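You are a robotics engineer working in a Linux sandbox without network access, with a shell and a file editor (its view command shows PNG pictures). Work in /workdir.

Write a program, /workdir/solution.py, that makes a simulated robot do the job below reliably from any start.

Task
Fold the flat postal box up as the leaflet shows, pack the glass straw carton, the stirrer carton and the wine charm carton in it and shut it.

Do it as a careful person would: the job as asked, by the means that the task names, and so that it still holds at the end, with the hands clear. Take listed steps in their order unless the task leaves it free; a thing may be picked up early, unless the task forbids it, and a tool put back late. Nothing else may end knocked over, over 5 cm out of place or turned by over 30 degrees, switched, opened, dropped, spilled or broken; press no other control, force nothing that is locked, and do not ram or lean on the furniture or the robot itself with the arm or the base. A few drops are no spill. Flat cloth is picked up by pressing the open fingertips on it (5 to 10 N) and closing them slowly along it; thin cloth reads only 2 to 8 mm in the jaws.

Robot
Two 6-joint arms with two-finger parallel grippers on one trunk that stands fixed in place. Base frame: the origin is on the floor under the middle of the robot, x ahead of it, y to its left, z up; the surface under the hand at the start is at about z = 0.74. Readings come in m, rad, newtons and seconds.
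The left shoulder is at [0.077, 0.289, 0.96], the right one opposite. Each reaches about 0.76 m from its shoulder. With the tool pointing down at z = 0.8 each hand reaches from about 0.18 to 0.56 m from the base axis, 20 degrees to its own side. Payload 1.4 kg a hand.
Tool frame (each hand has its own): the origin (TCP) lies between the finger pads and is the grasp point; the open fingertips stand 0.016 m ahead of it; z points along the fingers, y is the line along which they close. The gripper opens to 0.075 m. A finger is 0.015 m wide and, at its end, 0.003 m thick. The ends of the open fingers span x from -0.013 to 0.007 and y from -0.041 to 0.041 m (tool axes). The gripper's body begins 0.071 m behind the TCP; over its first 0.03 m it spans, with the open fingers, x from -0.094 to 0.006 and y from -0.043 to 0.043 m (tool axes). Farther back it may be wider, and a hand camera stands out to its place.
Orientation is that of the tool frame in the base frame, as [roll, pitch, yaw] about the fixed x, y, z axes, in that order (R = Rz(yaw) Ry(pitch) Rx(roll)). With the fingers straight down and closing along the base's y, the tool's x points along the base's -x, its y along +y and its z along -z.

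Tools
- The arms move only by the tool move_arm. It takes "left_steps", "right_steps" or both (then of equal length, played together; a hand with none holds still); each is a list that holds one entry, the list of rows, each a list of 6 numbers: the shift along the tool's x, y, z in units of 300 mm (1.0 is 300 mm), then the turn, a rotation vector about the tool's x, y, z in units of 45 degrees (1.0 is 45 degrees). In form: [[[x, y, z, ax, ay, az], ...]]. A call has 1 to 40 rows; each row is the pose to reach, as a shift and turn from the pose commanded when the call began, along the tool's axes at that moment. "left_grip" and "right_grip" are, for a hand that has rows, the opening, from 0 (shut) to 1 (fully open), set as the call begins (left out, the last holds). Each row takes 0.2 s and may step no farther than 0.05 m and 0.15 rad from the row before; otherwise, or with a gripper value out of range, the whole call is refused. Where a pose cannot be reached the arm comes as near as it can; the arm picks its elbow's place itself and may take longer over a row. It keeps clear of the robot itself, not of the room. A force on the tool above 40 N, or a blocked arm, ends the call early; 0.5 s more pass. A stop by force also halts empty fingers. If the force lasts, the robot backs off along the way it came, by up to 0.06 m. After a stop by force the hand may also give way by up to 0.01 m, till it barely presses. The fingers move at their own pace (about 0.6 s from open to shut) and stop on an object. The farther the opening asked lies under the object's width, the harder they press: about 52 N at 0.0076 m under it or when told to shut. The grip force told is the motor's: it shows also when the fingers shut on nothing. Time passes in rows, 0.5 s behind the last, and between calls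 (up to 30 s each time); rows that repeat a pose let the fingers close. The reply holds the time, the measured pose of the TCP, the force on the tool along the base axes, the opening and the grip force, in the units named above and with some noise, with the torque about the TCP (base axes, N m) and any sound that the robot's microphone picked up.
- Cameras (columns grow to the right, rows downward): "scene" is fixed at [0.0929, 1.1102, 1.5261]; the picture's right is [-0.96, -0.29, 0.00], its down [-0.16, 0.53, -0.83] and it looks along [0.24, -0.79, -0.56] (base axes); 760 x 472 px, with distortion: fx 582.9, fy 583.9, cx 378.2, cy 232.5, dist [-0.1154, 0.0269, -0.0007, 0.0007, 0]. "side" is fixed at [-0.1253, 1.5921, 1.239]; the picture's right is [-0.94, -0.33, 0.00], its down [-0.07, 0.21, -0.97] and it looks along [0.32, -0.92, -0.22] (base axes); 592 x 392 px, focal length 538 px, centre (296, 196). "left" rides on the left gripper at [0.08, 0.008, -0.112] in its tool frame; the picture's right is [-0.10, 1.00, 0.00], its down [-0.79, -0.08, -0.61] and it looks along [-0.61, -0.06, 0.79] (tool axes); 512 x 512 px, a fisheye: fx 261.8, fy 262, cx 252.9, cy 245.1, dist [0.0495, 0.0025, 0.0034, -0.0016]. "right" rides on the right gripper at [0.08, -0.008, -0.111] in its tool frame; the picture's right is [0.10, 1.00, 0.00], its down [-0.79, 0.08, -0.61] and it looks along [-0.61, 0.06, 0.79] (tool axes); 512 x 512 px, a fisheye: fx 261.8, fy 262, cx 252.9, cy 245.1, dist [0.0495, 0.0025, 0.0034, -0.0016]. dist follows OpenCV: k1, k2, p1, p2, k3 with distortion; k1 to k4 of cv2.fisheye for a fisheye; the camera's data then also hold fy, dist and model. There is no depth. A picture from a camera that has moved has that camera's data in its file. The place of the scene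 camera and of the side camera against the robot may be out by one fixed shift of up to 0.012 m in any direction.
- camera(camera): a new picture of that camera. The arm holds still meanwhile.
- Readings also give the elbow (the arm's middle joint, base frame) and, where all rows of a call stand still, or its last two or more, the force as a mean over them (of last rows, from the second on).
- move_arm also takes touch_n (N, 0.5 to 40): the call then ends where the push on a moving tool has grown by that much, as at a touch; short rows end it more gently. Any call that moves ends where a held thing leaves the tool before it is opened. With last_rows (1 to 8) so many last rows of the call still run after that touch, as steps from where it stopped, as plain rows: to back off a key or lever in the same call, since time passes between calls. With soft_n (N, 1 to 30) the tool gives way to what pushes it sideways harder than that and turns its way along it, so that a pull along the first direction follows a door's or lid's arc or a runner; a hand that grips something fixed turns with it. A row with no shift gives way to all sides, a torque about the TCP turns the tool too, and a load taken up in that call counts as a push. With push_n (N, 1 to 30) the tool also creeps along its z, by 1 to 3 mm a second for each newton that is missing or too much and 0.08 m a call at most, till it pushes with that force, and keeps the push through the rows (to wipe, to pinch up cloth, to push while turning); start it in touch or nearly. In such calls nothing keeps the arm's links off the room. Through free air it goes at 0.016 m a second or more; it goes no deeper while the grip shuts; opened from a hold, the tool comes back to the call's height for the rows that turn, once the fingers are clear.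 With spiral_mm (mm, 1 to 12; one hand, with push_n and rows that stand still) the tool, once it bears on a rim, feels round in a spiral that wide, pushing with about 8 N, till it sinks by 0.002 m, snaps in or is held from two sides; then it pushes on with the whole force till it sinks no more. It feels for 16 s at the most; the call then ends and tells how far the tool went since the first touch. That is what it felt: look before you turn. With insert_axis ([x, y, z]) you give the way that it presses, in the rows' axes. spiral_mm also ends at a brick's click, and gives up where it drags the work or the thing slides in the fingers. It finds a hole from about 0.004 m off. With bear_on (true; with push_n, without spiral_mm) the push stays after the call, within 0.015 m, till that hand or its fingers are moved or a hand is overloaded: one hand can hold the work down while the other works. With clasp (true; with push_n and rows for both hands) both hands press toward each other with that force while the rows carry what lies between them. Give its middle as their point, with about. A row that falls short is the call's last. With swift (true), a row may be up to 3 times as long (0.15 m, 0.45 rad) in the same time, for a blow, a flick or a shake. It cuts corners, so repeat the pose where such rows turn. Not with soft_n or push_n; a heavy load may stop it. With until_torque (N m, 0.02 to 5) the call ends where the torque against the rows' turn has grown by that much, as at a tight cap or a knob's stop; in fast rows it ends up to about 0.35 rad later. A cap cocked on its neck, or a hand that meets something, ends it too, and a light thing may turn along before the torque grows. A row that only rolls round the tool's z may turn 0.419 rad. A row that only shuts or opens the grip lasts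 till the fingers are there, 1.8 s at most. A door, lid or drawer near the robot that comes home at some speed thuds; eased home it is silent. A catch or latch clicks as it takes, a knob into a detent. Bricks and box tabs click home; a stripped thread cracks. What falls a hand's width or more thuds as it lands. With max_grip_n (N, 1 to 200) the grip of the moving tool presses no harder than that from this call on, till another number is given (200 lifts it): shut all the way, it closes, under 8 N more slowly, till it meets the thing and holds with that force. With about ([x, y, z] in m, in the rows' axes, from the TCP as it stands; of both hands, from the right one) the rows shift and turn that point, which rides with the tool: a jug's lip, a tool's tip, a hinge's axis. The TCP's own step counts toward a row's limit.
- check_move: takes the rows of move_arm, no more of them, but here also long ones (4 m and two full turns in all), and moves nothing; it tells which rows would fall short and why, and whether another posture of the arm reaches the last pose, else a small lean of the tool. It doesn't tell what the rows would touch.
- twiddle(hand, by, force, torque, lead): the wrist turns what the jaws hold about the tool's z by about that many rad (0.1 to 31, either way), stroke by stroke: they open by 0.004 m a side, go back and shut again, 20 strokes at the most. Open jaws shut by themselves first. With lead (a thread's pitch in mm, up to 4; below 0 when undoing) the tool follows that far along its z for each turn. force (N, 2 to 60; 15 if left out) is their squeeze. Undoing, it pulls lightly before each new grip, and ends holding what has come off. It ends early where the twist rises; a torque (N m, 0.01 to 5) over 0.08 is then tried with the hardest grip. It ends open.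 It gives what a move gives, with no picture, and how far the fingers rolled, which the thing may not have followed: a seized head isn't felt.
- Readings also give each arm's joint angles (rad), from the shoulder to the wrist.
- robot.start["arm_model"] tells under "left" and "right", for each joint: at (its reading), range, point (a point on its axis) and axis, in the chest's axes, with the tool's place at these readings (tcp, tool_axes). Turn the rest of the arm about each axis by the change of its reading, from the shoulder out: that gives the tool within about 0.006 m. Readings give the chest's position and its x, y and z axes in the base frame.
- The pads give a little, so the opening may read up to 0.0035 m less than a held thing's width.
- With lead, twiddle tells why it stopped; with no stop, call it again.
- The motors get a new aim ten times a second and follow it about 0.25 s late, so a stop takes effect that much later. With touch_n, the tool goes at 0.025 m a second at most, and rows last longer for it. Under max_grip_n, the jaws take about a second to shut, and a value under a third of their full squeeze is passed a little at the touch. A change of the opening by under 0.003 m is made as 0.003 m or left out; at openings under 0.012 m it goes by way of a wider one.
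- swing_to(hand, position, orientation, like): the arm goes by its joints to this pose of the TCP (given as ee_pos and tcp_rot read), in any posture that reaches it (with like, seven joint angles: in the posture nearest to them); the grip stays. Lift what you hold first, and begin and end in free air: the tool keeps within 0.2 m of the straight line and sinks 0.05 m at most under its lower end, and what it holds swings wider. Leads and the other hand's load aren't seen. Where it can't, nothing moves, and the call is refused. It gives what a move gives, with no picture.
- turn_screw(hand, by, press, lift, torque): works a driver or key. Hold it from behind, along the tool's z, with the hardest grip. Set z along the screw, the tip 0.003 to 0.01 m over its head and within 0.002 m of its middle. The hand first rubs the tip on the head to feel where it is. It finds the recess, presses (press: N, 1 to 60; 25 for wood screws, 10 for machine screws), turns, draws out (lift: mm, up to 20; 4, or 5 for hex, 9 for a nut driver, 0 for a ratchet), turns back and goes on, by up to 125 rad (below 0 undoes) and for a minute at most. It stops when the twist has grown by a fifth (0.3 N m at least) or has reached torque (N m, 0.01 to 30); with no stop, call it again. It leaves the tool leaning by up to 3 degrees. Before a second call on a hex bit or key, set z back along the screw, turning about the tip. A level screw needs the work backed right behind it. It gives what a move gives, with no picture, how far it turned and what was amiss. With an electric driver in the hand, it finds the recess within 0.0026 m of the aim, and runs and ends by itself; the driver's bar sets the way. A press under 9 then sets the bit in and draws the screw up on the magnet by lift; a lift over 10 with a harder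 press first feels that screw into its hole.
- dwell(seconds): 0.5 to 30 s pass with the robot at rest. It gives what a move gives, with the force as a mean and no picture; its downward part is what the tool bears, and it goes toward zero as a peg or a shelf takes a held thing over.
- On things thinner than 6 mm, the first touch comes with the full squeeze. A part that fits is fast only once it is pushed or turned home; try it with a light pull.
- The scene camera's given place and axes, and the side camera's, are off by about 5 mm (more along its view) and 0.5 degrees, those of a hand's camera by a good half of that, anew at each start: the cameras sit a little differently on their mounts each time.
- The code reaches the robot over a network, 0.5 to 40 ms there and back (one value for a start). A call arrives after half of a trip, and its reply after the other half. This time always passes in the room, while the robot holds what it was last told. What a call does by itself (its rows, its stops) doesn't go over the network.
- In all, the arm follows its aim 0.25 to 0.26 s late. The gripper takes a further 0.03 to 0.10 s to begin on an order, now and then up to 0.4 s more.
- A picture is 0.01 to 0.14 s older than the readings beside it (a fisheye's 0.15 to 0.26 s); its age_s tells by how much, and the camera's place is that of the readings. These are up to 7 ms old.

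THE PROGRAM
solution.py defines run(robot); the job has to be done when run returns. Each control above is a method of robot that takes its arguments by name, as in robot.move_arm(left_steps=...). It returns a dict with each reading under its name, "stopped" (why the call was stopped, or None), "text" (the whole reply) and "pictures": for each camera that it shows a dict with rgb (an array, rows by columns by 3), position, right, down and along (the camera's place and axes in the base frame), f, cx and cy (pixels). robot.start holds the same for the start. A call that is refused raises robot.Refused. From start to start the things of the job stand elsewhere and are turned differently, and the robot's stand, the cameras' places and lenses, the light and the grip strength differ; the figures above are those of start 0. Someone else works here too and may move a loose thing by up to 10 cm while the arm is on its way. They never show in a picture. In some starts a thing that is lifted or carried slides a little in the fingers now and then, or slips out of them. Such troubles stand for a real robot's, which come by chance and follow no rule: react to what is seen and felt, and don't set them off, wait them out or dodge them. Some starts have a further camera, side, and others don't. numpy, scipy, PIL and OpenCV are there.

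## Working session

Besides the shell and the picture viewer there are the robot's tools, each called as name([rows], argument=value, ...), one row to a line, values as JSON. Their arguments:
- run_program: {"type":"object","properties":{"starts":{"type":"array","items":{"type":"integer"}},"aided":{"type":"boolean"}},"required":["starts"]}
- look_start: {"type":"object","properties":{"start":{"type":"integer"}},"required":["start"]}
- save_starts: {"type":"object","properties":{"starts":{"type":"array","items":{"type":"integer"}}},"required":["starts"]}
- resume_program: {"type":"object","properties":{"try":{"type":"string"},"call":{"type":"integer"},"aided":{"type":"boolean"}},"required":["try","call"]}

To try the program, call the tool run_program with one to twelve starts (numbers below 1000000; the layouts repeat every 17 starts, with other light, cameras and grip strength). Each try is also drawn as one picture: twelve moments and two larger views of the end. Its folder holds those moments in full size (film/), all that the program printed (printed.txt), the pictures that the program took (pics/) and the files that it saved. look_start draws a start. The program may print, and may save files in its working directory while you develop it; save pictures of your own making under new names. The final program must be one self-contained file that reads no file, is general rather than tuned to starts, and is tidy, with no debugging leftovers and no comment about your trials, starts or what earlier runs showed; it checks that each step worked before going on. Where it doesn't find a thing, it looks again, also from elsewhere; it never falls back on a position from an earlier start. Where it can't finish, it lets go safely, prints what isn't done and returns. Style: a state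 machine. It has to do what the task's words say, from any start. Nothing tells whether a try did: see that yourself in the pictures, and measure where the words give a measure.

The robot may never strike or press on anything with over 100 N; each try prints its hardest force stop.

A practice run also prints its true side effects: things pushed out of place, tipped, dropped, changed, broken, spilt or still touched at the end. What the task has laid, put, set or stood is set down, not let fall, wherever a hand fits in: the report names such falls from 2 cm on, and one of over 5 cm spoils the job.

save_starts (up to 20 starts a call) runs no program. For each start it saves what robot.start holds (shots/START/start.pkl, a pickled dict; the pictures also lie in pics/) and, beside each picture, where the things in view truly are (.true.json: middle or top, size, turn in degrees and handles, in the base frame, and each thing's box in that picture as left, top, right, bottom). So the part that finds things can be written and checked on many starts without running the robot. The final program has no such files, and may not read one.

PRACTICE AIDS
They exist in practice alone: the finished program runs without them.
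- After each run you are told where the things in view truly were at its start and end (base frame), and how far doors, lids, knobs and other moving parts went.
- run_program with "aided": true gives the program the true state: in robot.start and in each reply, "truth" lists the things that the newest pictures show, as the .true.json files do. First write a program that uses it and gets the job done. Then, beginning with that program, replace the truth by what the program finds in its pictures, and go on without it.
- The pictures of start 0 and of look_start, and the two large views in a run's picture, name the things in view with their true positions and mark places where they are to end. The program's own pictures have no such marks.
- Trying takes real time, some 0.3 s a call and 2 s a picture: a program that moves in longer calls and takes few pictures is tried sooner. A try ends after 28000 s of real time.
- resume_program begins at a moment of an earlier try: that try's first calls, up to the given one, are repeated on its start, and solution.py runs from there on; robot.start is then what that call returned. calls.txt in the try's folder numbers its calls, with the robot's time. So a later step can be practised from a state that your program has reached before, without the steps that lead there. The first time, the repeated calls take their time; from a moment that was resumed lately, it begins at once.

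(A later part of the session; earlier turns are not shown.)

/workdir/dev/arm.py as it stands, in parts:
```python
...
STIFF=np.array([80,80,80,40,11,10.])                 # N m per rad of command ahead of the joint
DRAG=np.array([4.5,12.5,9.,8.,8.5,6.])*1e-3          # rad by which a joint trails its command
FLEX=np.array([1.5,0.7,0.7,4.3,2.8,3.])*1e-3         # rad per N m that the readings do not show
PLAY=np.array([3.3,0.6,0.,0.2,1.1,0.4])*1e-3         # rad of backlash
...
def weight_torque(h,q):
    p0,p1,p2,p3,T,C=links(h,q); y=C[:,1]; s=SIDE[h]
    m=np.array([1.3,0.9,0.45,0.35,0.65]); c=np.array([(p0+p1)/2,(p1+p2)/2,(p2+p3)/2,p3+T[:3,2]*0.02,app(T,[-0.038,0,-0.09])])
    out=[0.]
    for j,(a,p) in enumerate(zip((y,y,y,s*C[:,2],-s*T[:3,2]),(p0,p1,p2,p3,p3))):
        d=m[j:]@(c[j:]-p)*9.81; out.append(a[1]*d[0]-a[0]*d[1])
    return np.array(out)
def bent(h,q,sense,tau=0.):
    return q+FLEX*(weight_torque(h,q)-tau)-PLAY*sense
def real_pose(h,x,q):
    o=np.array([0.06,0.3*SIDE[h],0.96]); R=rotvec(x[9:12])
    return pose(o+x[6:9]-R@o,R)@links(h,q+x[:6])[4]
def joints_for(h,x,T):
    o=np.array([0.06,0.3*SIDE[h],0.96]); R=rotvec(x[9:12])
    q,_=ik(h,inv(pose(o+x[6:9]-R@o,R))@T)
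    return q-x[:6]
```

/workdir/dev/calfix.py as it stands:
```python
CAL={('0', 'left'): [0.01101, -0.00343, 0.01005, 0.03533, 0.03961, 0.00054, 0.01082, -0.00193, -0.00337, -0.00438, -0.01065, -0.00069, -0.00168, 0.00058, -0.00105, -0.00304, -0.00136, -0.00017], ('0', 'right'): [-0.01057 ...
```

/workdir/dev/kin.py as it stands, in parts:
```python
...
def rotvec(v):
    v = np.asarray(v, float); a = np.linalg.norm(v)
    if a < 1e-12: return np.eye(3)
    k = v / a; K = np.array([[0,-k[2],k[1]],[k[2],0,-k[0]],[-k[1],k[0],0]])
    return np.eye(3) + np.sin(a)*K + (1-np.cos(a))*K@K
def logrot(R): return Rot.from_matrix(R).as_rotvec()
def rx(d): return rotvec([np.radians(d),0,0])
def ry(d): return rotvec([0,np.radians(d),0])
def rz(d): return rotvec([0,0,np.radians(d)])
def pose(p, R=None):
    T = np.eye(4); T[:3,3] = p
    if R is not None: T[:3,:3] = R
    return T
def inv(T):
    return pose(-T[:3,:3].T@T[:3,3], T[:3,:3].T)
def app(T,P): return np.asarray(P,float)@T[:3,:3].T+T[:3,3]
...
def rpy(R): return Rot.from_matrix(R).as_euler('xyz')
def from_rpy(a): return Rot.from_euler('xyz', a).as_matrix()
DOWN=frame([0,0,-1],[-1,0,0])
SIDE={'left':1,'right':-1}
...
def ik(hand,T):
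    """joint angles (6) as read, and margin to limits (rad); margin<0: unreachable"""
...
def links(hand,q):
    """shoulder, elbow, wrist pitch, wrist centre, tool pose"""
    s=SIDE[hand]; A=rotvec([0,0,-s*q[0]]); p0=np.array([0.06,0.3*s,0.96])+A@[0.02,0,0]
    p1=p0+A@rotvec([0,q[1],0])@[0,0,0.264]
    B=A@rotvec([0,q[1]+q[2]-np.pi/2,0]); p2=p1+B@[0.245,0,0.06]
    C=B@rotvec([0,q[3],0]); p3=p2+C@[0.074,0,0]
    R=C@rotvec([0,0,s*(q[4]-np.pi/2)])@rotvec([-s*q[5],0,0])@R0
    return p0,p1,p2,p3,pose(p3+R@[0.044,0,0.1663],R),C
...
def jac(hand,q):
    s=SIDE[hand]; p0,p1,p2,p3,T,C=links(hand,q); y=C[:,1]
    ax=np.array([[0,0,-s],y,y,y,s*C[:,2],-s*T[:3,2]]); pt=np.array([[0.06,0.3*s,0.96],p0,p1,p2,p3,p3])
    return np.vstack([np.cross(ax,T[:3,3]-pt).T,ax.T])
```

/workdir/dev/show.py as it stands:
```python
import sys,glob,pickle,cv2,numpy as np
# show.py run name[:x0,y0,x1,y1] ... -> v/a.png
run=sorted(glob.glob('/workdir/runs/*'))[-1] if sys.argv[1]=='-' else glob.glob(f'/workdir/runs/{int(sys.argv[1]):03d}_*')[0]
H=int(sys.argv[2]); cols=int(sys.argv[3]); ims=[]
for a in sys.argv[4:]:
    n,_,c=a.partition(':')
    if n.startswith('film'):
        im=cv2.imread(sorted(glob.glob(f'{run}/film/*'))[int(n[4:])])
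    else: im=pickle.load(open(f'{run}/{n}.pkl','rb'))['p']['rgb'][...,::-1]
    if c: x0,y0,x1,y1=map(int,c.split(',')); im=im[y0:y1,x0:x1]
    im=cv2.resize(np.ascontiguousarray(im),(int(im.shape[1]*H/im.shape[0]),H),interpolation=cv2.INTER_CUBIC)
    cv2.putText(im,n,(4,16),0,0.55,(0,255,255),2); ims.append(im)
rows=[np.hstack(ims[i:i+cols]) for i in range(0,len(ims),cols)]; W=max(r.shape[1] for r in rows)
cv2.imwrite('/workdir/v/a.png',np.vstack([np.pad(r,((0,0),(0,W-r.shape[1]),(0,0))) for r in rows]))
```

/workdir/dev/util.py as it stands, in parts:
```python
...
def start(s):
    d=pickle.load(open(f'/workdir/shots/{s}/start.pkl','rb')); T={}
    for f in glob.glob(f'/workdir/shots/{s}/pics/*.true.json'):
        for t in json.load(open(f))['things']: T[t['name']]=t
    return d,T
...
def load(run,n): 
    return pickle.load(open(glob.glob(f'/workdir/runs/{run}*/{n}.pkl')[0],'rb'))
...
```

```bash
cd /workdir/dev; cat > hw2.py <<'E'
import pickle
LOG=open('log.txt','w') if 'NOLOG' not in globals() else None
def log(*a): print(*a,file=LOG,flush=True)
np.set_printoptions(precision=4,suppress=True,linewidth=200)
TIP=np.array([0,0,0.016]); TABLE=0.74; UP=np.array([0,0,1.])
def meas(r,h): return pose(r[h+'_ee_pos'],from_rpy(r[h+'_tcp_rot']))
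class Way:
    """the tool's point `at` stands at p with the axes R and pushes with F"""
    def __init__(s,p,R,F=(0,0,0),at=TIP):
        s.p,s.R,s.F,s.at=np.array(p,float),R,np.array(F,float),np.array(at,float)
    @property
    def T(s): return pose(s.p-s.R@s.at,s.R)
    def within(s,B): return Way(app(B,s.p),B[:3,:3]@s.R,B[:3,:3]@s.F,s.at)
    def shifted(s,d,F=(0,0,0)): return Way(s.p+d,s.R,F,s.at)
def between(a,b,step,ang):
    pa=app(a.T,b.at); w=logrot(b.R@a.R.T)
    n=int(np.ceil(max(1,np.linalg.norm(b.p-pa)/step,np.linalg.norm(b.T[:3,3]-a.T[:3,3])/0.03,np.linalg.norm(w)/ang,np.linalg.norm(b.F-a.F)/5)-1e-6))
    return [Way(pa+(b.p-pa)*t,rotvec(w*t)@a.R,a.F+(b.F-a.F)*t,b.at) for t in np.arange(1,n+1)/n]
class Halt(Exception): pass
class Bot:
    def __init__(s,robot,cal):
        s.robot=robot; s.r=robot.start; s.rec=[]; s.x={h:np.array(cal[h]) for h in SIDE}; s.truth=s.r.get('truth')
        s.cmd={h:meas(s.r,h) for h in SIDE}; s.sense={h:np.zeros(6) for h in SIDE}; s.tau={h:np.zeros(6) for h in SIDE}
        s.q={h:s.read(h) for h in SIDE}; s.way={h:Way(app(s.T(h),TIP),s.T(h)[:3,:3]) for h in SIDE}; s.grip={h:1. for h in SIDE}
    def read(s,h): return ik(h,meas(s.r,h))[0]
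    def T(s,h): return real_pose(h,s.x[h],bent(h,s.read(h),s.sense[h],s.tau[h]))
    def at(s,h): return app(s.T(h),s.way[h].at)
    def push(s,h):
        q=s.read(h); tau=STIFF*(ik(h,s.cmd[h])[0]-q-DRAG*s.sense[h]); J=jac(h,q); T=meas(s.r,h)
        Jp=J[:3]+np.cross(J[3:].T,T[:3,:3]@s.way[h].at).T; w=1/(STIFF*DRAG)
        return np.linalg.lstsq(Jp.T*w[:,None],tau*w,rcond=None)[0]
    def note(s,r,tag=''):
        s.r=r; s.truth=r.get('truth') or s.truth
        s.rec.append(dict(tag=tag,cmd=dict(s.cmd),q=dict(s.q),sense=dict(s.sense),r={k:v for k,v in r.items() if k!='pictures'}))
    def save(s): pickle.dump(s.rec,open('rec.pkl','wb'))
    def command(s,h,w):
        q=joints_for(h,s.x[h],w.T); tau=jac(h,q).T@np.r_[w.F,np.cross(w.R@w.at,w.F)]
        q=q-FLEX*(weight_torque(h,q)-tau)
        s.sense[h]=np.clip(s.sense[h]+(q-s.q[h])/0.002,-1,1); s.q[h]=q; s.tau[h]=tau; s.way[h]=w
        return links(h,q+(DRAG+PLAY)*s.sense[h]+tau/STIFF)[4]
    def swing(s,h,w):
        T=s.command(h,w); s.cmd[h]=T
        s.note(s.robot.swing_to(hand=h,position=list(T[:3,3]),orientation=list(rpy(T[:3,:3]))),'swing')
    def move(s,paths,grips={},step=0.025,ang=0.1,tag='',**kw):
        cmds={}
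        for h,ws in paths.items():
            ws=[s.way[h]]+(ws if isinstance(ws,list) else [ws]); cmds[h]=[]; last=s.cmd[h]
            for w in [w for a,b in zip(ws,ws[1:]) for w in between(a,b,step,ang)]:
                T=s.command(h,w); D=inv(last)@T; v=logrot(D[:3,:3]); n=int(max(np.linalg.norm(D[:3,3])/0.048,np.linalg.norm(v)/0.145))+1
                cmds[h]+=[last@pose(D[:3,3]*t,rotvec(v*t)) for t in np.arange(1,n+1)/n]; last=T
        n=max(map(len,cmds.values()))
        for i in range(0,n,40):
            a={}
            for h,c in cmds.items():
                c=(c+[c[-1]]*(n-len(c)))[i:i+40]; I=inv(s.cmd[h]); s.cmd[h]=c[-1]
                a[h+'_steps']=[[np.r_[D[:3,3]/0.3,logrot(D[:3,:3])/(np.pi/4)].tolist() for D in (I@T for T in c)]]
                if h in grips: a[h+'_grip']=s.grip[h]=grips[h]
            r=s.robot.move_arm(**a,**kw); s.note(r,tag)
            why=r['stopped'] or [f'{k}: {r[k]}' for k in r if 'reach' in k]
            if why: raise Halt(f'{tag} {why}')
    def wait(s,t): s.note(s.robot.dwell(seconds=t),'dwell')
    def pic(s,c,name=None):
        r=s.robot.camera(camera=c); p=r['pictures'][c]; s.truth=r.get('truth')
        if name: pickle.dump(dict(p=p,truth=s.truth,r={k:v for k,v in s.r.items() if k!='pictures'},cmd=s.cmd,sense=s.sense,tau=s.tau,x=s.x),open(name+'.pkl','wb'))
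        return p
SHORT={'front wall':'F','wall top':'T','inner wall':'I','left side':'L','right side':'R','left front ear':'lf','right front ear':'rf','left back ear':'lb','right back ear':'rb','back wall':'B','lid':'D','left lid wing':'lw','right lid wing':'rw','lid flap':'P'}
def true_angles(truth): return {SHORT[t['name'][16:]]:t['now'] for t in truth or [] if 'now' in t and t['name'][16:] in SHORT}
def angles(truth):
    d=true_angles(truth); return ' '.join(f'{k}={d[k]:.0f}' for k in SHORT.values() if k in d and abs(d[k])>0.6)
def true_box(truth):
    T={t['name']:t for t in truth}; b=T['flat postal box']; P=[(0,0)];Q=[b['centre'][:2]]
    for n,p in {'left side':(0,0.1015),'right side':(0,-0.1015),'front wall':(-0.0766,0),'back wall':(0.0766,0)}.items():
        if 'flat postal box '+n in T: P.append(p);Q.append(T['flat postal box '+n]['pivot'][:2])
    P=np.array(P)@[1,1j];Q=np.array(Q)@[1,1j]; a=np.radians(b['yaw']+90)
    if len(P)>3: a=np.angle(((Q-Q.mean())*np.conj(P-P.mean())).sum())
    c=Q.mean()-np.exp(1j*a)*P.mean()
    return pose([c.real,c.imag,TABLE],rz(np.degrees(a)))
def report(b,B,tag,hs=('left',)):
    r=b.r; o=f'{tag} t={r["time"]:.0f}'; ii=lambda v:' '.join(f'{x:.0f}' for x in v)
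    for h in hs:
        o+=f' | {h[0]} ({ii(app(inv(B),b.at(h))*1e3)}) e({ii((b.at(h)-b.way[h].p)@B[:3,:3]*1e3)}) F({ii(b.push(h)@B[:3,:3])}) g{r[h+"_opening"]*1e3:.0f}'
    bx=[t for t in b.truth or [] if t['name']=='flat postal box']
    if bx: o+=f' | box {ii(app(inv(B),bx[0]["centre"])*1e3)} {(bx[0]["yaw"]+90-np.degrees(np.arctan2(B[1,0],B[0,0]))+180)%360-180:.0f} {bx[0].get("tilt")}'
    o+=' '+angles(b.truth)
    for k in r:
        if 'sound' in k or 'hear' in k: o+=f' {k}:{r[k]}'
    log(o)
def run(robot):
    p=np.array(robot.start['left_ee_pos']); st=globals().get('START') or min({'0':0.3169,'13':0.2718,'9':0.2532}.items(),key=lambda kv:abs(kv[1]-p[0]))[0]
    b=Bot(robot,{h:CAL[st,h] for h in SIDE})
    try: experiment(b)
    except Halt as e: log('HALT',e)
    finally: b.save()
E
cat > e1.py <<'E'
def experiment(b):
    B=true_box(b.truth); W=lambda *a,**k:Way(*a,**k).within(B)
    Rh=rz(52)@ry(-28)@DOWN; hold=W([0,-0.02,0.003],Rh,at=[0.005,0,0.016])
    Rl=rx(-10)@DOWN; pad=[0,0.0375,0.016]
    b.swing('left',W([0,0.165,0.06],Rl,at=pad)); b.swing('right',hold.shifted(UP*0.06)); report(b,B,'swung',SIDE)
    b.move({'right':hold.shifted(UP*0.01),'left':W([0,0.162,0.01],Rl,at=pad)}); report(b,B,'near',SIDE)
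    b.move({'right':hold.shifted(0,-UP*25),'left':W([0,0.160,0.0],Rl,[0,0,-2],at=pad)},step=0.005); report(b,B,'down',SIDE)
    def arc(a,N,T): 
        d=np.array([0,np.cos(np.radians(a)),np.sin(np.radians(a))]); n=np.array([0,-d[2],d[1]])
        return W(np.array([0,0.1015,0.0015])+d*0.0533-n*0.0015,Rl,-N*d+T*n,at=pad)
    b.move({'left':[arc(0,3,-2),arc(0,17,-2)]},step=0.003); report(b,B,'press',SIDE)
    for a in (4,8,12,16,20,25,30,35,40):
        b.move({'left':arc(a,17,min(a,14)/7)},step=0.003); report(b,B,f'arc{a}')
    b.pic('side','s1')
    for t in (2,5): b.wait(t); report(b,B,'wait')
    b.move({'left':[arc(40,0,0),W([0,0.175,0.04],Rl,at=pad)]},step=0.01); report(b,B,'free')
    b.wait(5); report(b,B,'wait')
    Rs=rx(-30)@DOWN
    b.move({'left':W([0,0.175,0.04],Rs)},{'left':0}); 
    b.move({'left':[W([0,0.17,0.004],Rs),W([0,0.147,0.004],Rs)],'right':hold.shifted(0,-UP*15)},step=0.01); report(b,B,'under',SIDE)
    def sw(a,r=0.041):
        d=np.array([0,np.cos(np.radians(a)),np.sin(np.radians(a))]); n=np.array([0,-d[2],d[1]])
        return W(np.array([0,0.1015,0.0015])+d*r-n*0.004,rx(-30+min(a,90)/3)@DOWN)
    for a in (30,50,70):
        b.move({'left':[sw(a-10),sw(a)]},step=0.005); report(b,B,f'sw{a}')
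    for a,t in ((90,0),(90,3),(90,10),(90,0),(110,0),(110,5),(130,0),(150,0)):
        b.move({'left':[sw(x) for x in range(70,a+1,10)]},step=0.008); report(b,B,f'sw{a}')
        if t: b.wait(t); report(b,B,f'held{t}')
        b.move({'left':[sw(x) for x in range(a-10,29,-10)]},step=0.008); report(b,B,'back')
        b.wait(3); report(b,B,'wait')
E
cat > mk.sh <<'E'
#!/bin/sh
cd /workdir/dev; cat kin.py arm.py calfix.py model.py hw2.py "$@" > ../solution.py
E
chmod +x mk.sh; ./mk.sh e1.py; cat > lg.sh <<'E'
#!/bin/sh
cat $(ls -d /workdir/runs/* | sort | tail -1)/log.txt
E
chmod +x lg.sh
```

```text
(no output)
```

run_program(starts=[0], aided=true)

```text
start 0: the program ran to its end; ended at 6 s after 5 calls; force stops 0; side effects: postal box is still touched; picture: runs/011_start0/film.png
truly, at the start (base frame, m): flat postal box middle [0.393, 0.166, 0.741], turned -92.0 degrees; glass straw carton middle [0.25, -0.158, 0.753], turned 71.0 degrees; flat postal box inside top [0.395, 0.166, 0.743], turned -92.0 degrees; stirrer carton middle [0.319, -0.185, 0.753], turned 68.0 degrees; wine charm carton middle [0.387, -0.213, 0.754], turned 65.0 degrees; white order tray middle [0.319, -0.185, 0.746], turned 68.0 degrees; flat postal box front wall middle [0.29, 0.169, 0.741], turned to -0.0 degrees (shut 90.0, open 0.0); flat postal box wall top middle [0.26, 0.17, 0.741], turned to -0.0 degrees (shut 90.0, open 0.0); flat postal box right front ear middle [0.287, 0.041, 0.741], turned to -0.0 degrees (shut 90.0, open 0.0); flat postal box inner wall middle [0.231, 0.171, 0.741], turned to 0.0 degrees (shut 90.0, open 0.0); flat postal box right side middle [0.39, 0.038, 0.741], turned to 0.0 degrees (shut 90.0, open 0.0); flat postal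 box left front ear middle [0.295, 0.297, 0.741], turned to -0.0 degrees (shut 90.0, open 0.0); flat postal box back wall middle [0.497, 0.162, 0.741], turned to -0.0 degrees (shut 90.0, open 0.0); flat postal box left side middle [0.397, 0.294, 0.741], turned to 0.0 degrees (shut 90.0, open 0.0); flat postal box right back ear middle [0.492, 0.035, 0.741], turned to 0.0 degrees (shut 90.0, open 0.0); flat postal box left back ear middle [0.5, 0.29, 0.741], turned to 0.0 degrees (shut 90.0, open 0.0)
truly, at the end (base frame, m): flat postal box middle [0.394, 0.166, 0.741], turned -92.0 degrees; glass straw carton middle [0.25, -0.158, 0.753], turned 71.0 degrees; flat postal box inside top [0.395, 0.166, 0.743], turned -92.0 degrees; stirrer carton middle [0.319, -0.185, 0.753], turned 68.0 degrees; wine charm carton middle [0.387, -0.213, 0.754], turned 65.0 degrees; flat postal box left side middle [0.398, 0.294, 0.742], turned to 0.0 degrees (shut 90.0, open 0.0); flat postal box front wall middle [0.291, 0.169, 0.742], turned to 0.0 degrees (shut 90.0, open 0.0); flat postal box left front ear middle [0.295, 0.297, 0.742], turned to 0.0 degrees (shut 90.0, open 0.0); flat postal box right side middle [0.39, 0.038, 0.742], turned to 0.0 degrees (shut 90.0, open 0.0); flat postal box left back ear middle [0.5, 0.291, 0.742], turned to 0.0 degrees (shut 90.0, open 0.0); flat postal box back wall middle [0.497, 0.163, 0.741], turned to 0.0 degrees (shut 90.0, open 0.0); flat postal box wall top middle [0.261, 0.17, 0.742], turned to -0.0 degrees (shut 90.0, open 0.0); flat postal box right front ear middle [0.287, 0.041, 0.742], turned to 0.0 degrees (shut 90.0, open 0.0); flat postal box inner wall middle [0.231, 0.171, 0.742], turned to -0.0 degrees (shut 90.0,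 open 0.0); flat postal box right back ear middle [0.492, 0.035, 0.742], turned to 0.0 degrees (shut 90.0, open 0.0); flat postal box left lid wing middle [0.602, 0.277, 0.741], turned to -0.0 degrees (shut 90.0, open 0.0)
truly, parts that move: flat postal box front wall turns from 90 (shut) to 0 (open) degrees: -0 at the start, -0 to -0 on the way, 0 at the end; flat postal box wall top turns from 90 (shut) to 0 (open) degrees: -0 at the start, -0 to -0 on the way, -0 at the end; flat postal box right front ear turns from 90 (shut) to 0 (open) degrees: -0 at the start, -0 to -0 on the way, 0 at the end; flat postal box inner wall turns from 90 (shut) to 0 (open) degrees: 0 at the start, 0 to 0 on the way, -0 at the end; flat postal box right side turns from 90 (shut) to 0 (open) degrees: 0 at the start, 0 to 0 on the way, 0 at the end; flat postal box left front ear turns from 90 (shut) to 0 (open) degrees: -0 at the start, -0 to -0 on the way, 0 at the end; flat postal box back wall turns from 90 (shut) to 0 (open) degrees: -0 at the start, -0 to -0 on the way, 0 at the end; flat postal box left side turns from 90 (shut) to 0 (open) degrees: 0 at the start, 0 to 0 on the way, 0 at the end
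```

```bash
/workdir/dev/lg.sh
```

```text
swung t=2 | l (1 168 60) e(1 3 -0) F(-0 -0 1) g75 | r (-7 -14 63) e(-7 6 -0) F(1 -0 -1) g75 | box -0 0 1 -0 0 
near t=4 | l (-1 162 9) e(-1 -0 -1) F(0 0 1) g75 | r (-3 -18 15) e(-3 2 2) F(1 1 -1) g75 | box -0 0 1 -0 0 
down t=5 | l (-5 159 -2) e(-5 -1 -2) F(0 -0 -0) g75 | r (-10 -23 -2) e(-10 -3 -5) F(2 1 -26) g75 | box 1 0 1 -0 0 
HALT  stopped in row 1 (right hand): the arm was blocked (hand on something outside); the commanded pose is now the measured one
```

```bash
cd /workdir/dev; python3 - <<'E'
from util import *
def meas(r,h): return pose(r[h+'_ee_pos'],from_rpy(r[h+'_tcp_rot']))
for run in ('011_start0','009_start0','010_start0','010_start9'):
    rec=load(run,'rec'); best=[]
    for e in rec:
        for h in SIDE:
            M=meas(e['r'],h); C=e['cmd'][h]; d=np.linalg.norm(C[:3,3]-M[:3,3]); best.append((round(d*1e3),round(np.degrees(np.linalg.norm(logrot(C[:3,:3]@M[:3,:3].T))),1),h,np.round(ik(h,C)[0]-ik(h,M)[0],3).tolist(),e['r'][h+'_contact_force']))
    print(run,*sorted(best)[-2:],sep='\n  ')
rec=load('011_start0','rec')
for e in rec:
    for h in SIDE: print(h,(ik(h,meas(e['r'],h))[0]-e['q'][h])*1e3,e['sense'][h])
print(rec[-1]['r']['text'])
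E
```

```text
011_start0
  (139, np.float64(16.7), 'right', [-0.007, 0.178, 0.095, 0.018, -0.001, 0.002], [-0.5, -1.9, 30.1])
  (153, np.float64(18.3), 'right', [-0.006, 0.193, 0.108, 0.018, 0.0, 0.0], [1.2, 1.8, 2.7])
009_start0
  (95, np.float64(11.0), 'right', [-0.001, 0.134, 0.061, -0.015, 0.077, -0.019], [-4.1, -4.0, 23.1])
  (95, np.float64(11.0), 'right', [-0.001, 0.134, 0.061, -0.015, 0.077, -0.019], [-3.7, -4.1, 23.2])
010_start0
  (113, np.float64(12.9), 'right', [0.02, 0.141, 0.092, -0.011, 0.05, -0.013], [-3.3, -7.7, 23.7])
  (118, np.float64(14.6), 'right', [-0.013, 0.143, 0.087, -0.007, 0.133, -0.033], [-7.6, -5.2, 23.4])Traceback (most recent call last):
  File "<stdin>", line 4, in <module>
  File "/workdir/dev/util.py", line 23, in load
    return pickle.load(open(glob.glob(f'/workdir/runs/{run}*/{n}.pkl')[0],'rb'))
                            ~~~~~~~~~~~~~~~~~~~~~~~~~~~~~~~~~~~~~~~~~~^^^
IndexError: list index out of range
```

```bash
cd /workdir/dev; python3 - <<'E'
s=open('e1.py').read()
s=s.replace("-UP*25","-UP*17")
s=s.replace("b.move({'left':[arc(0,3,-2),arc(0,17,-2)]},step=0.003); report(b,B,'press',SIDE)","b.move({'left':[arc(0,3,-2),arc(0,16,-2)],'right':[hold.shifted(0,-UP*17),hold.shifted(0,-UP*16+B[:3,1]*11)]},step=0.003); report(b,B,'press',SIDE)")
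s=s.replace("arc(a,17,","arc(a,16,")
s=s.replace("b.move({'left':[arc(40,0,0),W([0,0.175,0.04],Rl,at=pad)]},step=0.01)","b.move({'left':[arc(40,0,0),W([0,0.175,0.04],Rl,at=pad)],'right':hold.shifted(0,-UP*15)},step=0.01)")
open('e1.py','w').write(s)
E
./mk.sh e1.py
```

```text
(no output)
```

run_program(starts=[0], aided=true)

```text
start 0: the program ran to its end; ended at 23 s after 18 calls; force stops 0; side effects: postal box is still touched; postal box left side is still touched; picture: runs/012_start0/film.png
truly, at the start (base frame, m): flat postal box middle [0.393, 0.166, 0.741], turned -92.0 degrees; glass straw carton middle [0.25, -0.158, 0.753], turned 71.0 degrees; flat postal box inside top [0.395, 0.166, 0.743], turned -92.0 degrees; stirrer carton middle [0.319, -0.185, 0.753], turned 68.0 degrees; wine charm carton middle [0.387, -0.213, 0.754], turned 65.0 degrees; white order tray middle [0.319, -0.185, 0.746], turned 68.0 degrees; flat postal box front wall middle [0.29, 0.169, 0.741], turned to -0.0 degrees (shut 90.0, open 0.0); flat postal box wall top middle [0.26, 0.17, 0.741], turned to -0.0 degrees (shut 90.0, open 0.0); flat postal box right front ear middle [0.287, 0.041, 0.741], turned to -0.0 degrees (shut 90.0, open 0.0); flat postal box inner wall middle [0.231, 0.171, 0.741], turned to 0.0 degrees (shut 90.0, open 0.0); flat postal box right side middle [0.39, 0.038, 0.741], turned to 0.0 degrees (shut 90.0, open 0.0); flat postal box left front ear middle [0.295, 0.297, 0.741], turned to -0.0 degrees (shut 90.0, open 0.0); flat postal box back wall middle [0.497, 0.162, 0.741], turned to -0.0 degrees (shut 90.0, open 0.0); flat postal box left side middle [0.397, 0.294, 0.741], turned to 0.0 degrees (shut 90.0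, open 0.0); flat postal box right back ear middle [0.492, 0.035, 0.741], turned to 0.0 degrees (shut 90.0, open 0.0); flat postal box left back ear middle [0.5, 0.29, 0.741], turned to 0.0 degrees (shut 90.0, open 0.0)
truly, at the end (base frame, m): flat postal box middle [0.393, 0.158, 0.741], turned -92.0 degrees; glass straw carton middle [0.25, -0.158, 0.753], turned 71.0 degrees; flat postal box inside top [0.395, 0.157, 0.743], turned -92.0 degrees; stirrer carton middle [0.319, -0.185, 0.753], turned 68.0 degrees; wine charm carton middle [0.387, -0.213, 0.754], turned 65.0 degrees; flat postal box left side middle [0.397, 0.285, 0.745], turned to 7.0 degrees (shut 90.0, open 0.0); flat postal box front wall middle [0.29, 0.16, 0.741], turned to 0.0 degrees (shut 90.0, open 0.0); flat postal box left front ear middle [0.294, 0.288, 0.745], turned to -0.0 degrees (shut 90.0, open 0.0); flat postal box left back ear middle [0.499, 0.282, 0.745], turned to 0.0 degrees (shut 90.0, open 0.0); flat postal box back wall middle [0.497, 0.155, 0.741], turned to 0.0 degrees (shut 90.0, open 0.0); flat postal box right side middle [0.39, 0.029, 0.741], turned to 0.0 degrees (shut 90.0, open 0.0); flat postal box wall top middle [0.26, 0.161, 0.742], turned to -0.0 degrees (shut 90.0, open 0.0); flat postal box right front ear middle [0.288, 0.032, 0.742], turned to 0.0 degrees (shut 90.0, open 0.0); flat postal box inner wall middle [0.231, 0.162, 0.742], turned to -0.0 degrees (shut 90.0, open 0.0); flat postal box right back ear middle [0.493, 0.027, 0.742], turned to 0.0 degrees (shut 90.0, open 0.0); flat postal box left lid wing middle [0.601, 0.269, 0.742], turned to -0.0 degrees (shut 90.0, open 0.0)
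truly, parts that move: flat postal box front wall turns from 90 (shut) to 0 (open) degrees: -0 at the start, -0 to -0 on the way, 0 at the end; flat postal box wall top turns from 90 (shut) to 0 (open) degrees: -0 at the start, -0 to -0 on the way, -0 at the end; flat postal box right front ear turns from 90 (shut) to 0 (open) degrees: -0 at the start, -0 to -0 on the way, 0 at the end; flat postal box inner wall turns from 90 (shut) to 0 (open) degrees: 0 at the start, 0 to 0 on the way, -0 at the end; flat postal box right side turns from 90 (shut) to 0 (open) degrees: 0 at the start, 0 to 0 on the way, 0 at the end; flat postal box left front ear turns from 90 (shut) to 0 (open) degrees: -0 at the start, -0 to -0 on the way, -0 at the end; flat postal box back wall turns from 90 (shut) to 0 (open) degrees: -0 at the start, -0 to -0 on the way, 0 at the end; flat postal box left side turns from 90 (shut) to 0 (open) degrees: 0 at the start, 0 to 7 on the way, 7 at the end
```

```bash
/workdir/dev/lg.sh
```

```text
swung t=2 | l (1 168 60) e(1 3 -0) F(-0 -0 0) g75 | r (-7 -14 64) e(-7 6 1) F(0 -1 0) g75 | box -0 0 1 -0 0 
near t=4 | l (-2 162 9) e(-2 -0 -1) F(0 0 1) g75 | r (-4 -16 15) e(-4 4 2) F(1 -0 -0) g75 | box -0 0 1 -0 0 
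down t=5 | l (-5 159 -2) e(-5 -1 -2) F(0 0 -0) g75 | r (-7 -19 4) e(-7 1 1) F(2 2 -20) g75 | box 1 0 1 -0 0 
press t=6 | l (-5 152 -1) e(-5 -3 -1) F(1 -15 -2) g75 | r (-10 -18 4) e(-10 2 1) F(3 14 -20) g75 | box 1 -1 1 -0 0 
arc4 t=7 | l (-6 151 -0) e(-6 -4 -4) F(1 -15 1) g75 | box 1 -2 1 -0 0 
arc8 t=8 | l (-6 150 2) e(-6 -5 -6) F(0 -15 2) g75 | box 1 -3 1 -0 0 L=2
arc12 t=9 | l (-6 149 3) e(-6 -5 -8) F(-0 -15 3) g75 | box 1 -5 1 -0 0 L=4
arc16 t=10 | l (-6 147 4) e(-6 -6 -11) F(-1 -15 5) g75 | box 1 -6 1 -0 0 L=4
arc20 t=11 | l (-6 146 4) e(-6 -6 -15) F(-1 -14 6) g75 | box 1 -7 1 -0 0 L=4
arc25 t=12 | l (-6 146 4) e(-6 -5 -19) F(-2 -14 8) g75 | box 1 -7 1 -0 0 L=4
arc30 t=13 | l (-6 145 4) e(-6 -3 -23) F(-3 -14 10) g75 | box 1 -8 1 -0 0 L=4
arc35 t=14 | l (-6 145 4) e(-6 -1 -26) F(-4 -13 12) g75 | box 1 -8 1 -0 0 L=4
arc40 t=15 | l (-6 145 5) e(-6 1 -30) F(-5 -13 14) g75 | box -0 -8 1 -0 0 L=5
wait t=17 | l (-6 144 5) e(-6 1 -30) F(-5 -13 13) g75 | box -0 -8 1 -0 0 L=5
wait t=23 | l (-6 144 5) e(-6 1 -29) F(-5 -13 13) g75 | box -0 -8 1 -0 0 L=5
HALT  ['right hand out of reach, approached as far as the arm can: row 1 (row 1: the arm would meet the other arm; short by 0.023 m and 0.07 rad)']
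```

```bash
cd /workdir/dev; ls ../runs/012_start0/film; python3 show.py - 500 2 film6 film11 s1
```

```text
00_0s.png
01_0s.png
02_6s.png
03_6s.png
04_12s.png
05_12s.png
06_17s.png
07_17s.png
08_23s.png
09_23s.png
10_23s.png
11_23s.png
```

View /workdir/v/a.png

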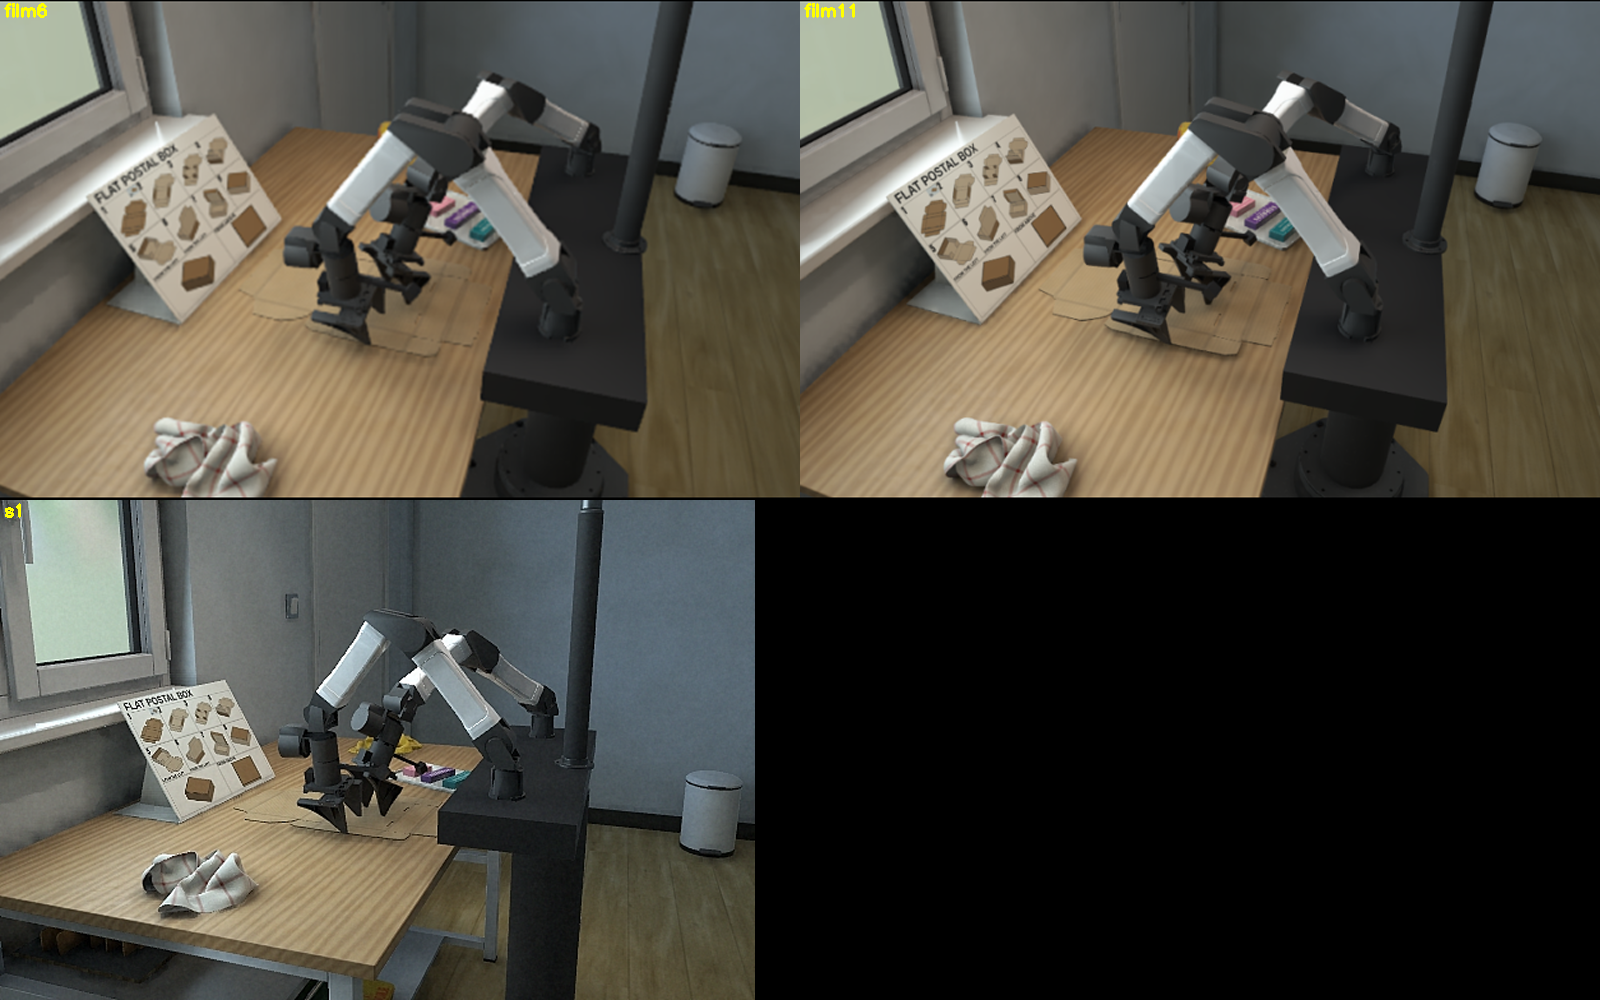

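```bash
cd /workdir/dev; python3 - <<'E'
from util import *
def meas(r,h): return pose(r[h+'_ee_pos'],from_rpy(r[h+'_tcp_rot']))
rec=load('012_start0','rec')
for e in rec[3:]:
    r=e['r']; print(r['left_ee_pos'],np.round(np.degrees(r['left_tcp_rot'])),r['left_contact_force'],r['left_torque'],'|',r['right_ee_pos'],r['right_contact_force'],r['right_torque'], np.round(e['cmd']['left'][:3,3],3))
E
python3 show.py - 800 2 s1:200,120,400,280 film6:240,150,440,310
```

```text
[0.3941, 0.2907, 0.762] [-168.    2.  179.] [-5.2, 0.6, 4.7] [0.12, 0.02, -0.01] | [0.3826, 0.1437, 0.7599] [-2.9, -3.4, 21.6] [0.08, 0.19, 0.14] [0.392 0.287 0.756]
[0.3938, 0.279, 0.7634] [-167.    2.  179.] [4.1, 16.7, 3.7] [0.47, -0.05, -0.06] | [0.3789, 0.1503, 0.7621] [-3.7, -12.5, 14.9] [-0.29, -0.2, -0.06] [0.382 0.211 0.774]
[0.393, 0.278, 0.7649] [-167.    1.  179.] [4.8, 15.0, -4.0] [0.27, 0.0, -0.05] | [0.3789, 0.1504, 0.7621] [-3.0, -12.5, 15.1] [-0.23, -0.26, -0.06] [0.39  0.211 0.787]
[0.3925, 0.2767, 0.7664] [-167.    1.  178.] [-1.4, 15.0, -3.6] [0.42, -0.13, -0.06] | [0.3789, 0.1505, 0.7622] [-2.1, -12.0, 14.0] [-0.31, -0.22, -0.06] [0.391 0.211 0.791]
[0.3922, 0.2755, 0.7684] [-167.    1.  178.] [-3.5, 14.2, -1.6] [0.42, -0.11, -0.04] | [0.3789, 0.1505, 0.7622] [-2.1, -13.3, 15.1] [-0.3, -0.25, -0.06] [0.39  0.21  0.794]
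[0.3923, 0.2746, 0.7687] [-167.    1.  178.] [-0.3, 15.3, -3.5] [0.39, -0.12, -0.04] | [0.3789, 0.1506, 0.7622] [-3.3, -11.7, 14.3] [-0.32, -0.2, -0.05] [0.389 0.21  0.796]
[0.3923, 0.2736, 0.7689] [-166.    1.  178.] [0.2, 13.9, -2.1] [0.42, -0.13, -0.03] | [0.3788, 0.1507, 0.7622] [-3.1, -12.7, 14.7] [-0.3, -0.2, -0.09] [0.388 0.209 0.798]
[0.3923, 0.2731, 0.7691] [-166.    1.  178.] [0.4, 14.3, -2.6] [0.41, -0.1, -0.08] | [0.3788, 0.1508, 0.7621] [-2.8, -12.1, 15.1] [-0.34, -0.23, -0.02] [0.387 0.209 0.799]
[0.3922, 0.2728, 0.7693] [-166.    1.  178.] [0.5, 13.9, -3.6] [0.43, -0.13, -0.06] | [0.379, 0.1509, 0.762] [-2.0, -11.8, 14.2] [-0.37, -0.2, -0.04] [0.385 0.21  0.801]
[0.3922, 0.2727, 0.7693] [-166.    1.  178.] [-0.3, 13.4, -3.1] [0.44, -0.11, -0.04] | [0.379, 0.1509, 0.762] [-2.8, -11.9, 14.3] [-0.31, -0.24, -0.05] [0.384 0.21  0.802]
[0.3922, 0.2726, 0.7694] [-166.    1.  178.] [-1.0, 13.5, -2.7] [0.37, -0.1, -0.05] | [0.3789, 0.151, 0.762] [-2.4, -12.5, 14.6] [-0.29, -0.17, -0.11] [0.383 0.211 0.803]
[0.3922, 0.2724, 0.7696] [-166.    1.  178.] [0.0, 12.9, -3.1] [0.39, -0.11, -0.04] | [0.3789, 0.1512, 0.762] [-2.0, -11.2, 14.2] [-0.33, -0.21, -0.08] [0.383 0.211 0.803]
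[0.392, 0.2723, 0.7699] [-166.    1.  178.] [0.6, 12.9, -2.4] [0.39, -0.05, -0.04] | [0.3787, 0.1516, 0.7622] [-2.7, -11.5, 14.6] [-0.29, -0.23, -0.11] [0.383 0.211 0.803]
[0.3922, 0.2735, 0.7716] [-166.    1.  178.] [-0.2, 10.0, -3.5] [0.25, -0.03, -0.06] | [0.3788, 0.1515, 0.7621] [-1.7, -9.2, 16.1] [-0.21, -0.28, -0.13] [0.402 0.312 0.808]
```

View /workdir/v/a.png

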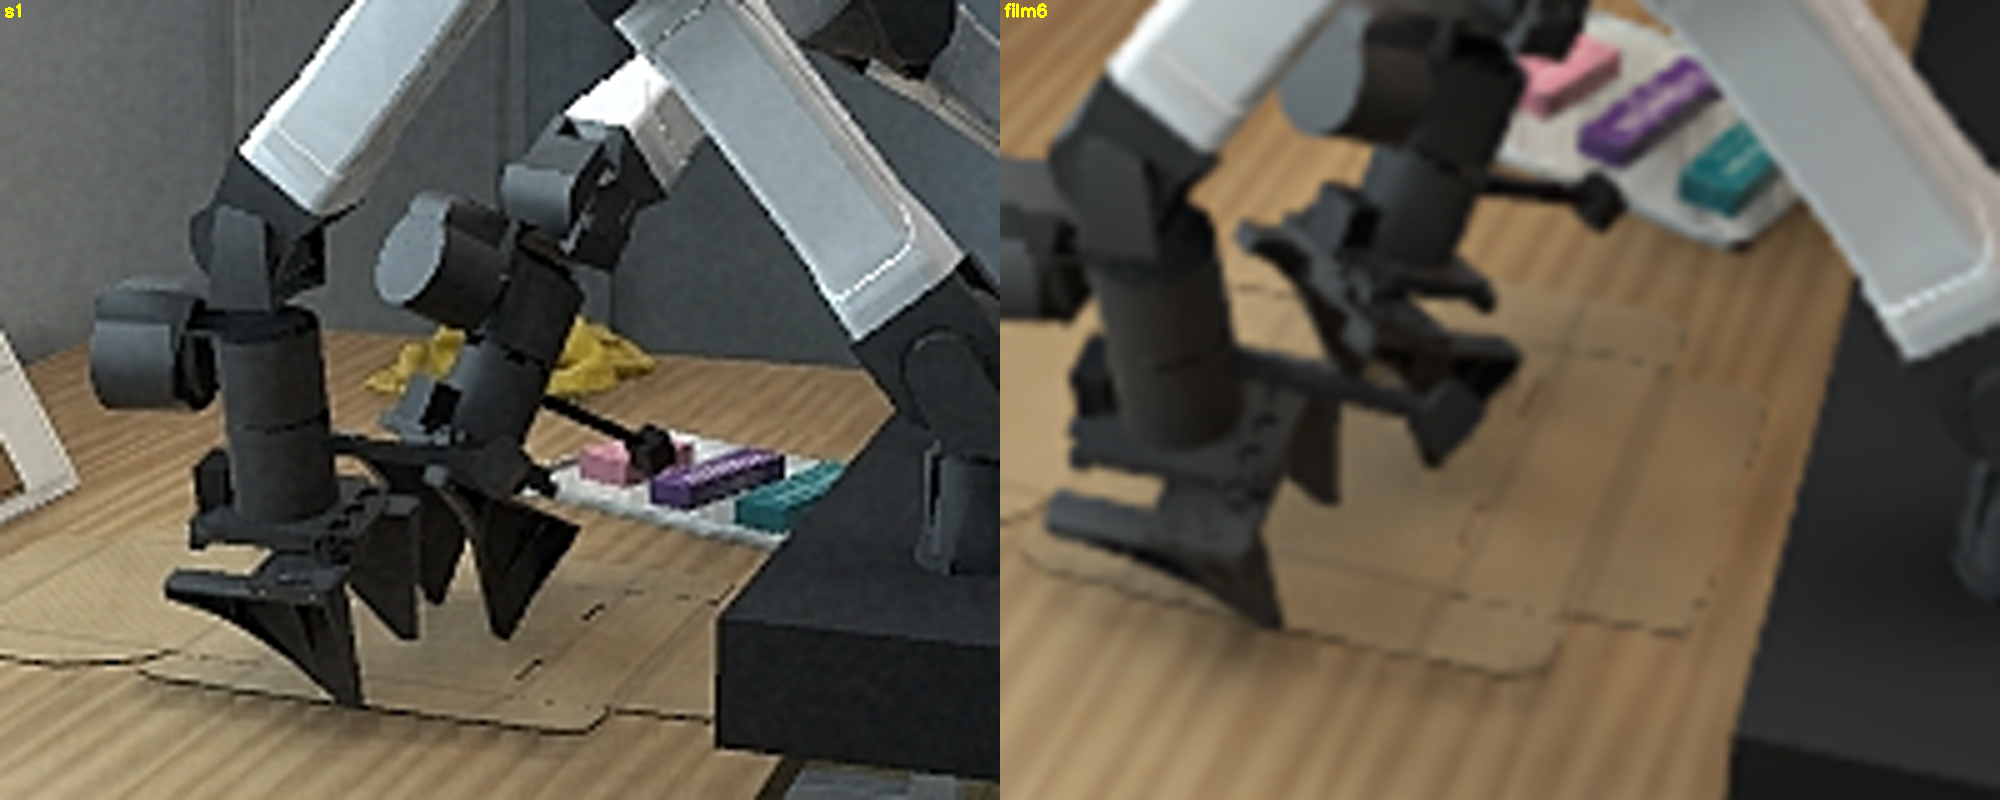

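```bash
cd /workdir/dev; python3 - <<'E'
from util import *
exec(open('arm.py').read())
def meas(r,h): return pose(r[h+'_ee_pos'],from_rpy(r[h+'_tcp_rot']))
rec=load('012_start0','rec')
for e in rec[2:14:2]+load('011_start0','rec')[3:4]:
  for h in SIDE:
    r=e['r']; q=ik(h,meas(r,h))[0]; tau=-jac(h,q).T@np.r_[r[h+'_contact_force'],r[h+'_torque']]
    d=ik(h,e['cmd'][h])[0]-q
    print(h[0],'tau',tau,'K d',STIFF*d,'d',d)
E
```

```text
l tau [ 0.299  0.428  0.247 -0.09  -0.171  0.05 ] K d [ 0.438  1.293 -0.062 -0.098 -0.084  0.047] d [ 0.005  0.016 -0.001 -0.002 -0.008  0.005]
r tau [-0.395  1.175  0.778  0.227  0.115 -0.022] K d [-0.353  1.465  0.417 -0.219  0.12  -0.003] d [-0.004  0.018  0.005 -0.005  0.011 -0.   ]
l tau [ 5.601  2.168  2.554  1.055 -3.026  0.764] K d [ 5.685  1.316  0.712  0.174 -2.956  0.634] d [ 0.071  0.016  0.009  0.004 -0.269  0.063]
r tau [ 2.38   5.356  0.339 -2.082 -1.058  0.326] K d [ 2.745  6.774  2.273 -2.703 -1.203  0.279] d [ 0.034  0.085  0.028 -0.068 -0.109  0.028]
l tau [ 4.895 -1.148 -0.745  0.088 -2.986  0.77 ] K d [ 5.203 -1.371 -0.936  0.914 -2.959  0.65 ] d [ 0.065 -0.017 -0.012  0.023 -0.269  0.065]
r tau [ 2.941  5.138  0.497 -1.823 -1.25   0.378] K d [ 2.722  6.883  2.046 -2.565 -1.206  0.277] d [ 0.034  0.086  0.026 -0.064 -0.11   0.028]
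l tau [ 5.037 -0.922 -0.317  0.325 -2.996  0.762] K d [ 5.248 -1.926 -1.086  1.474 -2.874  0.666] d [ 0.066 -0.024 -0.014  0.037 -0.261  0.067]
r tau [ 2.294  5.191  0.425 -1.928 -1.045  0.335] K d [ 2.713  6.853  2.106 -2.58  -1.207  0.276] d [ 0.034  0.086  0.026 -0.064 -0.11   0.028]
l tau [ 4.683 -0.539  0.053  0.418 -2.819  0.746] K d [ 5.47  -2.626 -1.189  2.247 -2.708  0.676] d [ 0.068 -0.033 -0.015  0.056 -0.246  0.068]
r tau [ 2.615  5.61   0.653 -1.886 -1.172  0.405] K d [ 2.682  6.799  2.18  -2.59  -1.208  0.273] d [ 0.034  0.085  0.027 -0.065 -0.11   0.027]
l tau [ 4.403 -0.822 -0.3    0.279 -2.724  0.675] K d [ 6.035 -3.341 -1.362  2.997 -2.456  0.73 ] d [ 0.075 -0.042 -0.017  0.075 -0.223  0.073]
r tau [ 2.584  5.249  0.499 -1.868 -1.156  0.368] K d [ 2.699  6.711  2.319 -2.616 -1.207  0.275] d [ 0.034  0.084  0.029 -0.065 -0.11   0.027]
l tau [-0.005  0.523 -0.723 -0.91  -0.046 -0.027] K d [ 0.318  1.637  0.068 -0.411 -0.105  0.057] d [ 0.004  0.02   0.001 -0.01  -0.01   0.006]
r tau [ 0.317 15.435  8.204  1.355 -0.016  0.024] K d [-0.554 14.274  7.568  0.712 -0.015  0.016] d [-0.007  0.178  0.095  0.018 -0.001  0.002]
```

```bash
cd /workdir/dev; cat > e1.py <<'E'
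def experiment(b):
    B=true_box(b.truth); W=lambda *a,**k:Way(*a,**k).within(B)
    b.swing('right',Way([0.33,-0.2,0.9],DOWN))
    for s,N,F in ((1,10,18),(-1,14,22)):
        B=true_box(b.truth)
        R=lambda a:rx(s*a)@DOWN; v=s*(0.1548+0.004-0.0765); inner=[0,-s*0.039,0.016]
        b.move({'left':W([0,v,0.07],R(-2.5),at=inner)},{'left':1})
        b.move({'left':W([0,v,0.012],R(-2.5),at=inner)}); report(b,B,'near')
        b.move({'left':W([0,v,0.003],R(-4),[0,0,-F],at=inner)},step=0.004); report(b,B,'down')
        inner=[0,-s*0.037,0.016]
        b.move({'left':[W([0,v,0.003],R(-4),[0,0,-F],at=inner)]*4},{'left':0},max_grip_n=N); report(b,B,'squeeze')
        for a in (0,4,8,12,16,20,25,30,35):
            b.move({'left':W([0,v,0.003],R(a),[0,0,-F],at=inner)},ang=0.04); report(b,B,f'roll{a} {b.r["left_grasp_force"]}')
            if a==20: b.pic('side',f's{s}'); b.pic('left',f'l{s}')
        for t in (2,5): b.wait(t); report(b,B,'wait')
        b.move({'left':[W([0,v,0.003],R(35),[0,0,-F],at=inner)]*2},{'left':1}); report(b,B,'open')
        b.move({'left':W([0,v,0.06],R(20),at=inner)}); report(b,B,'free')
        b.wait(5); report(b,B,'wait')
E
./mk.sh e1.py
```

```text
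(no output)
```

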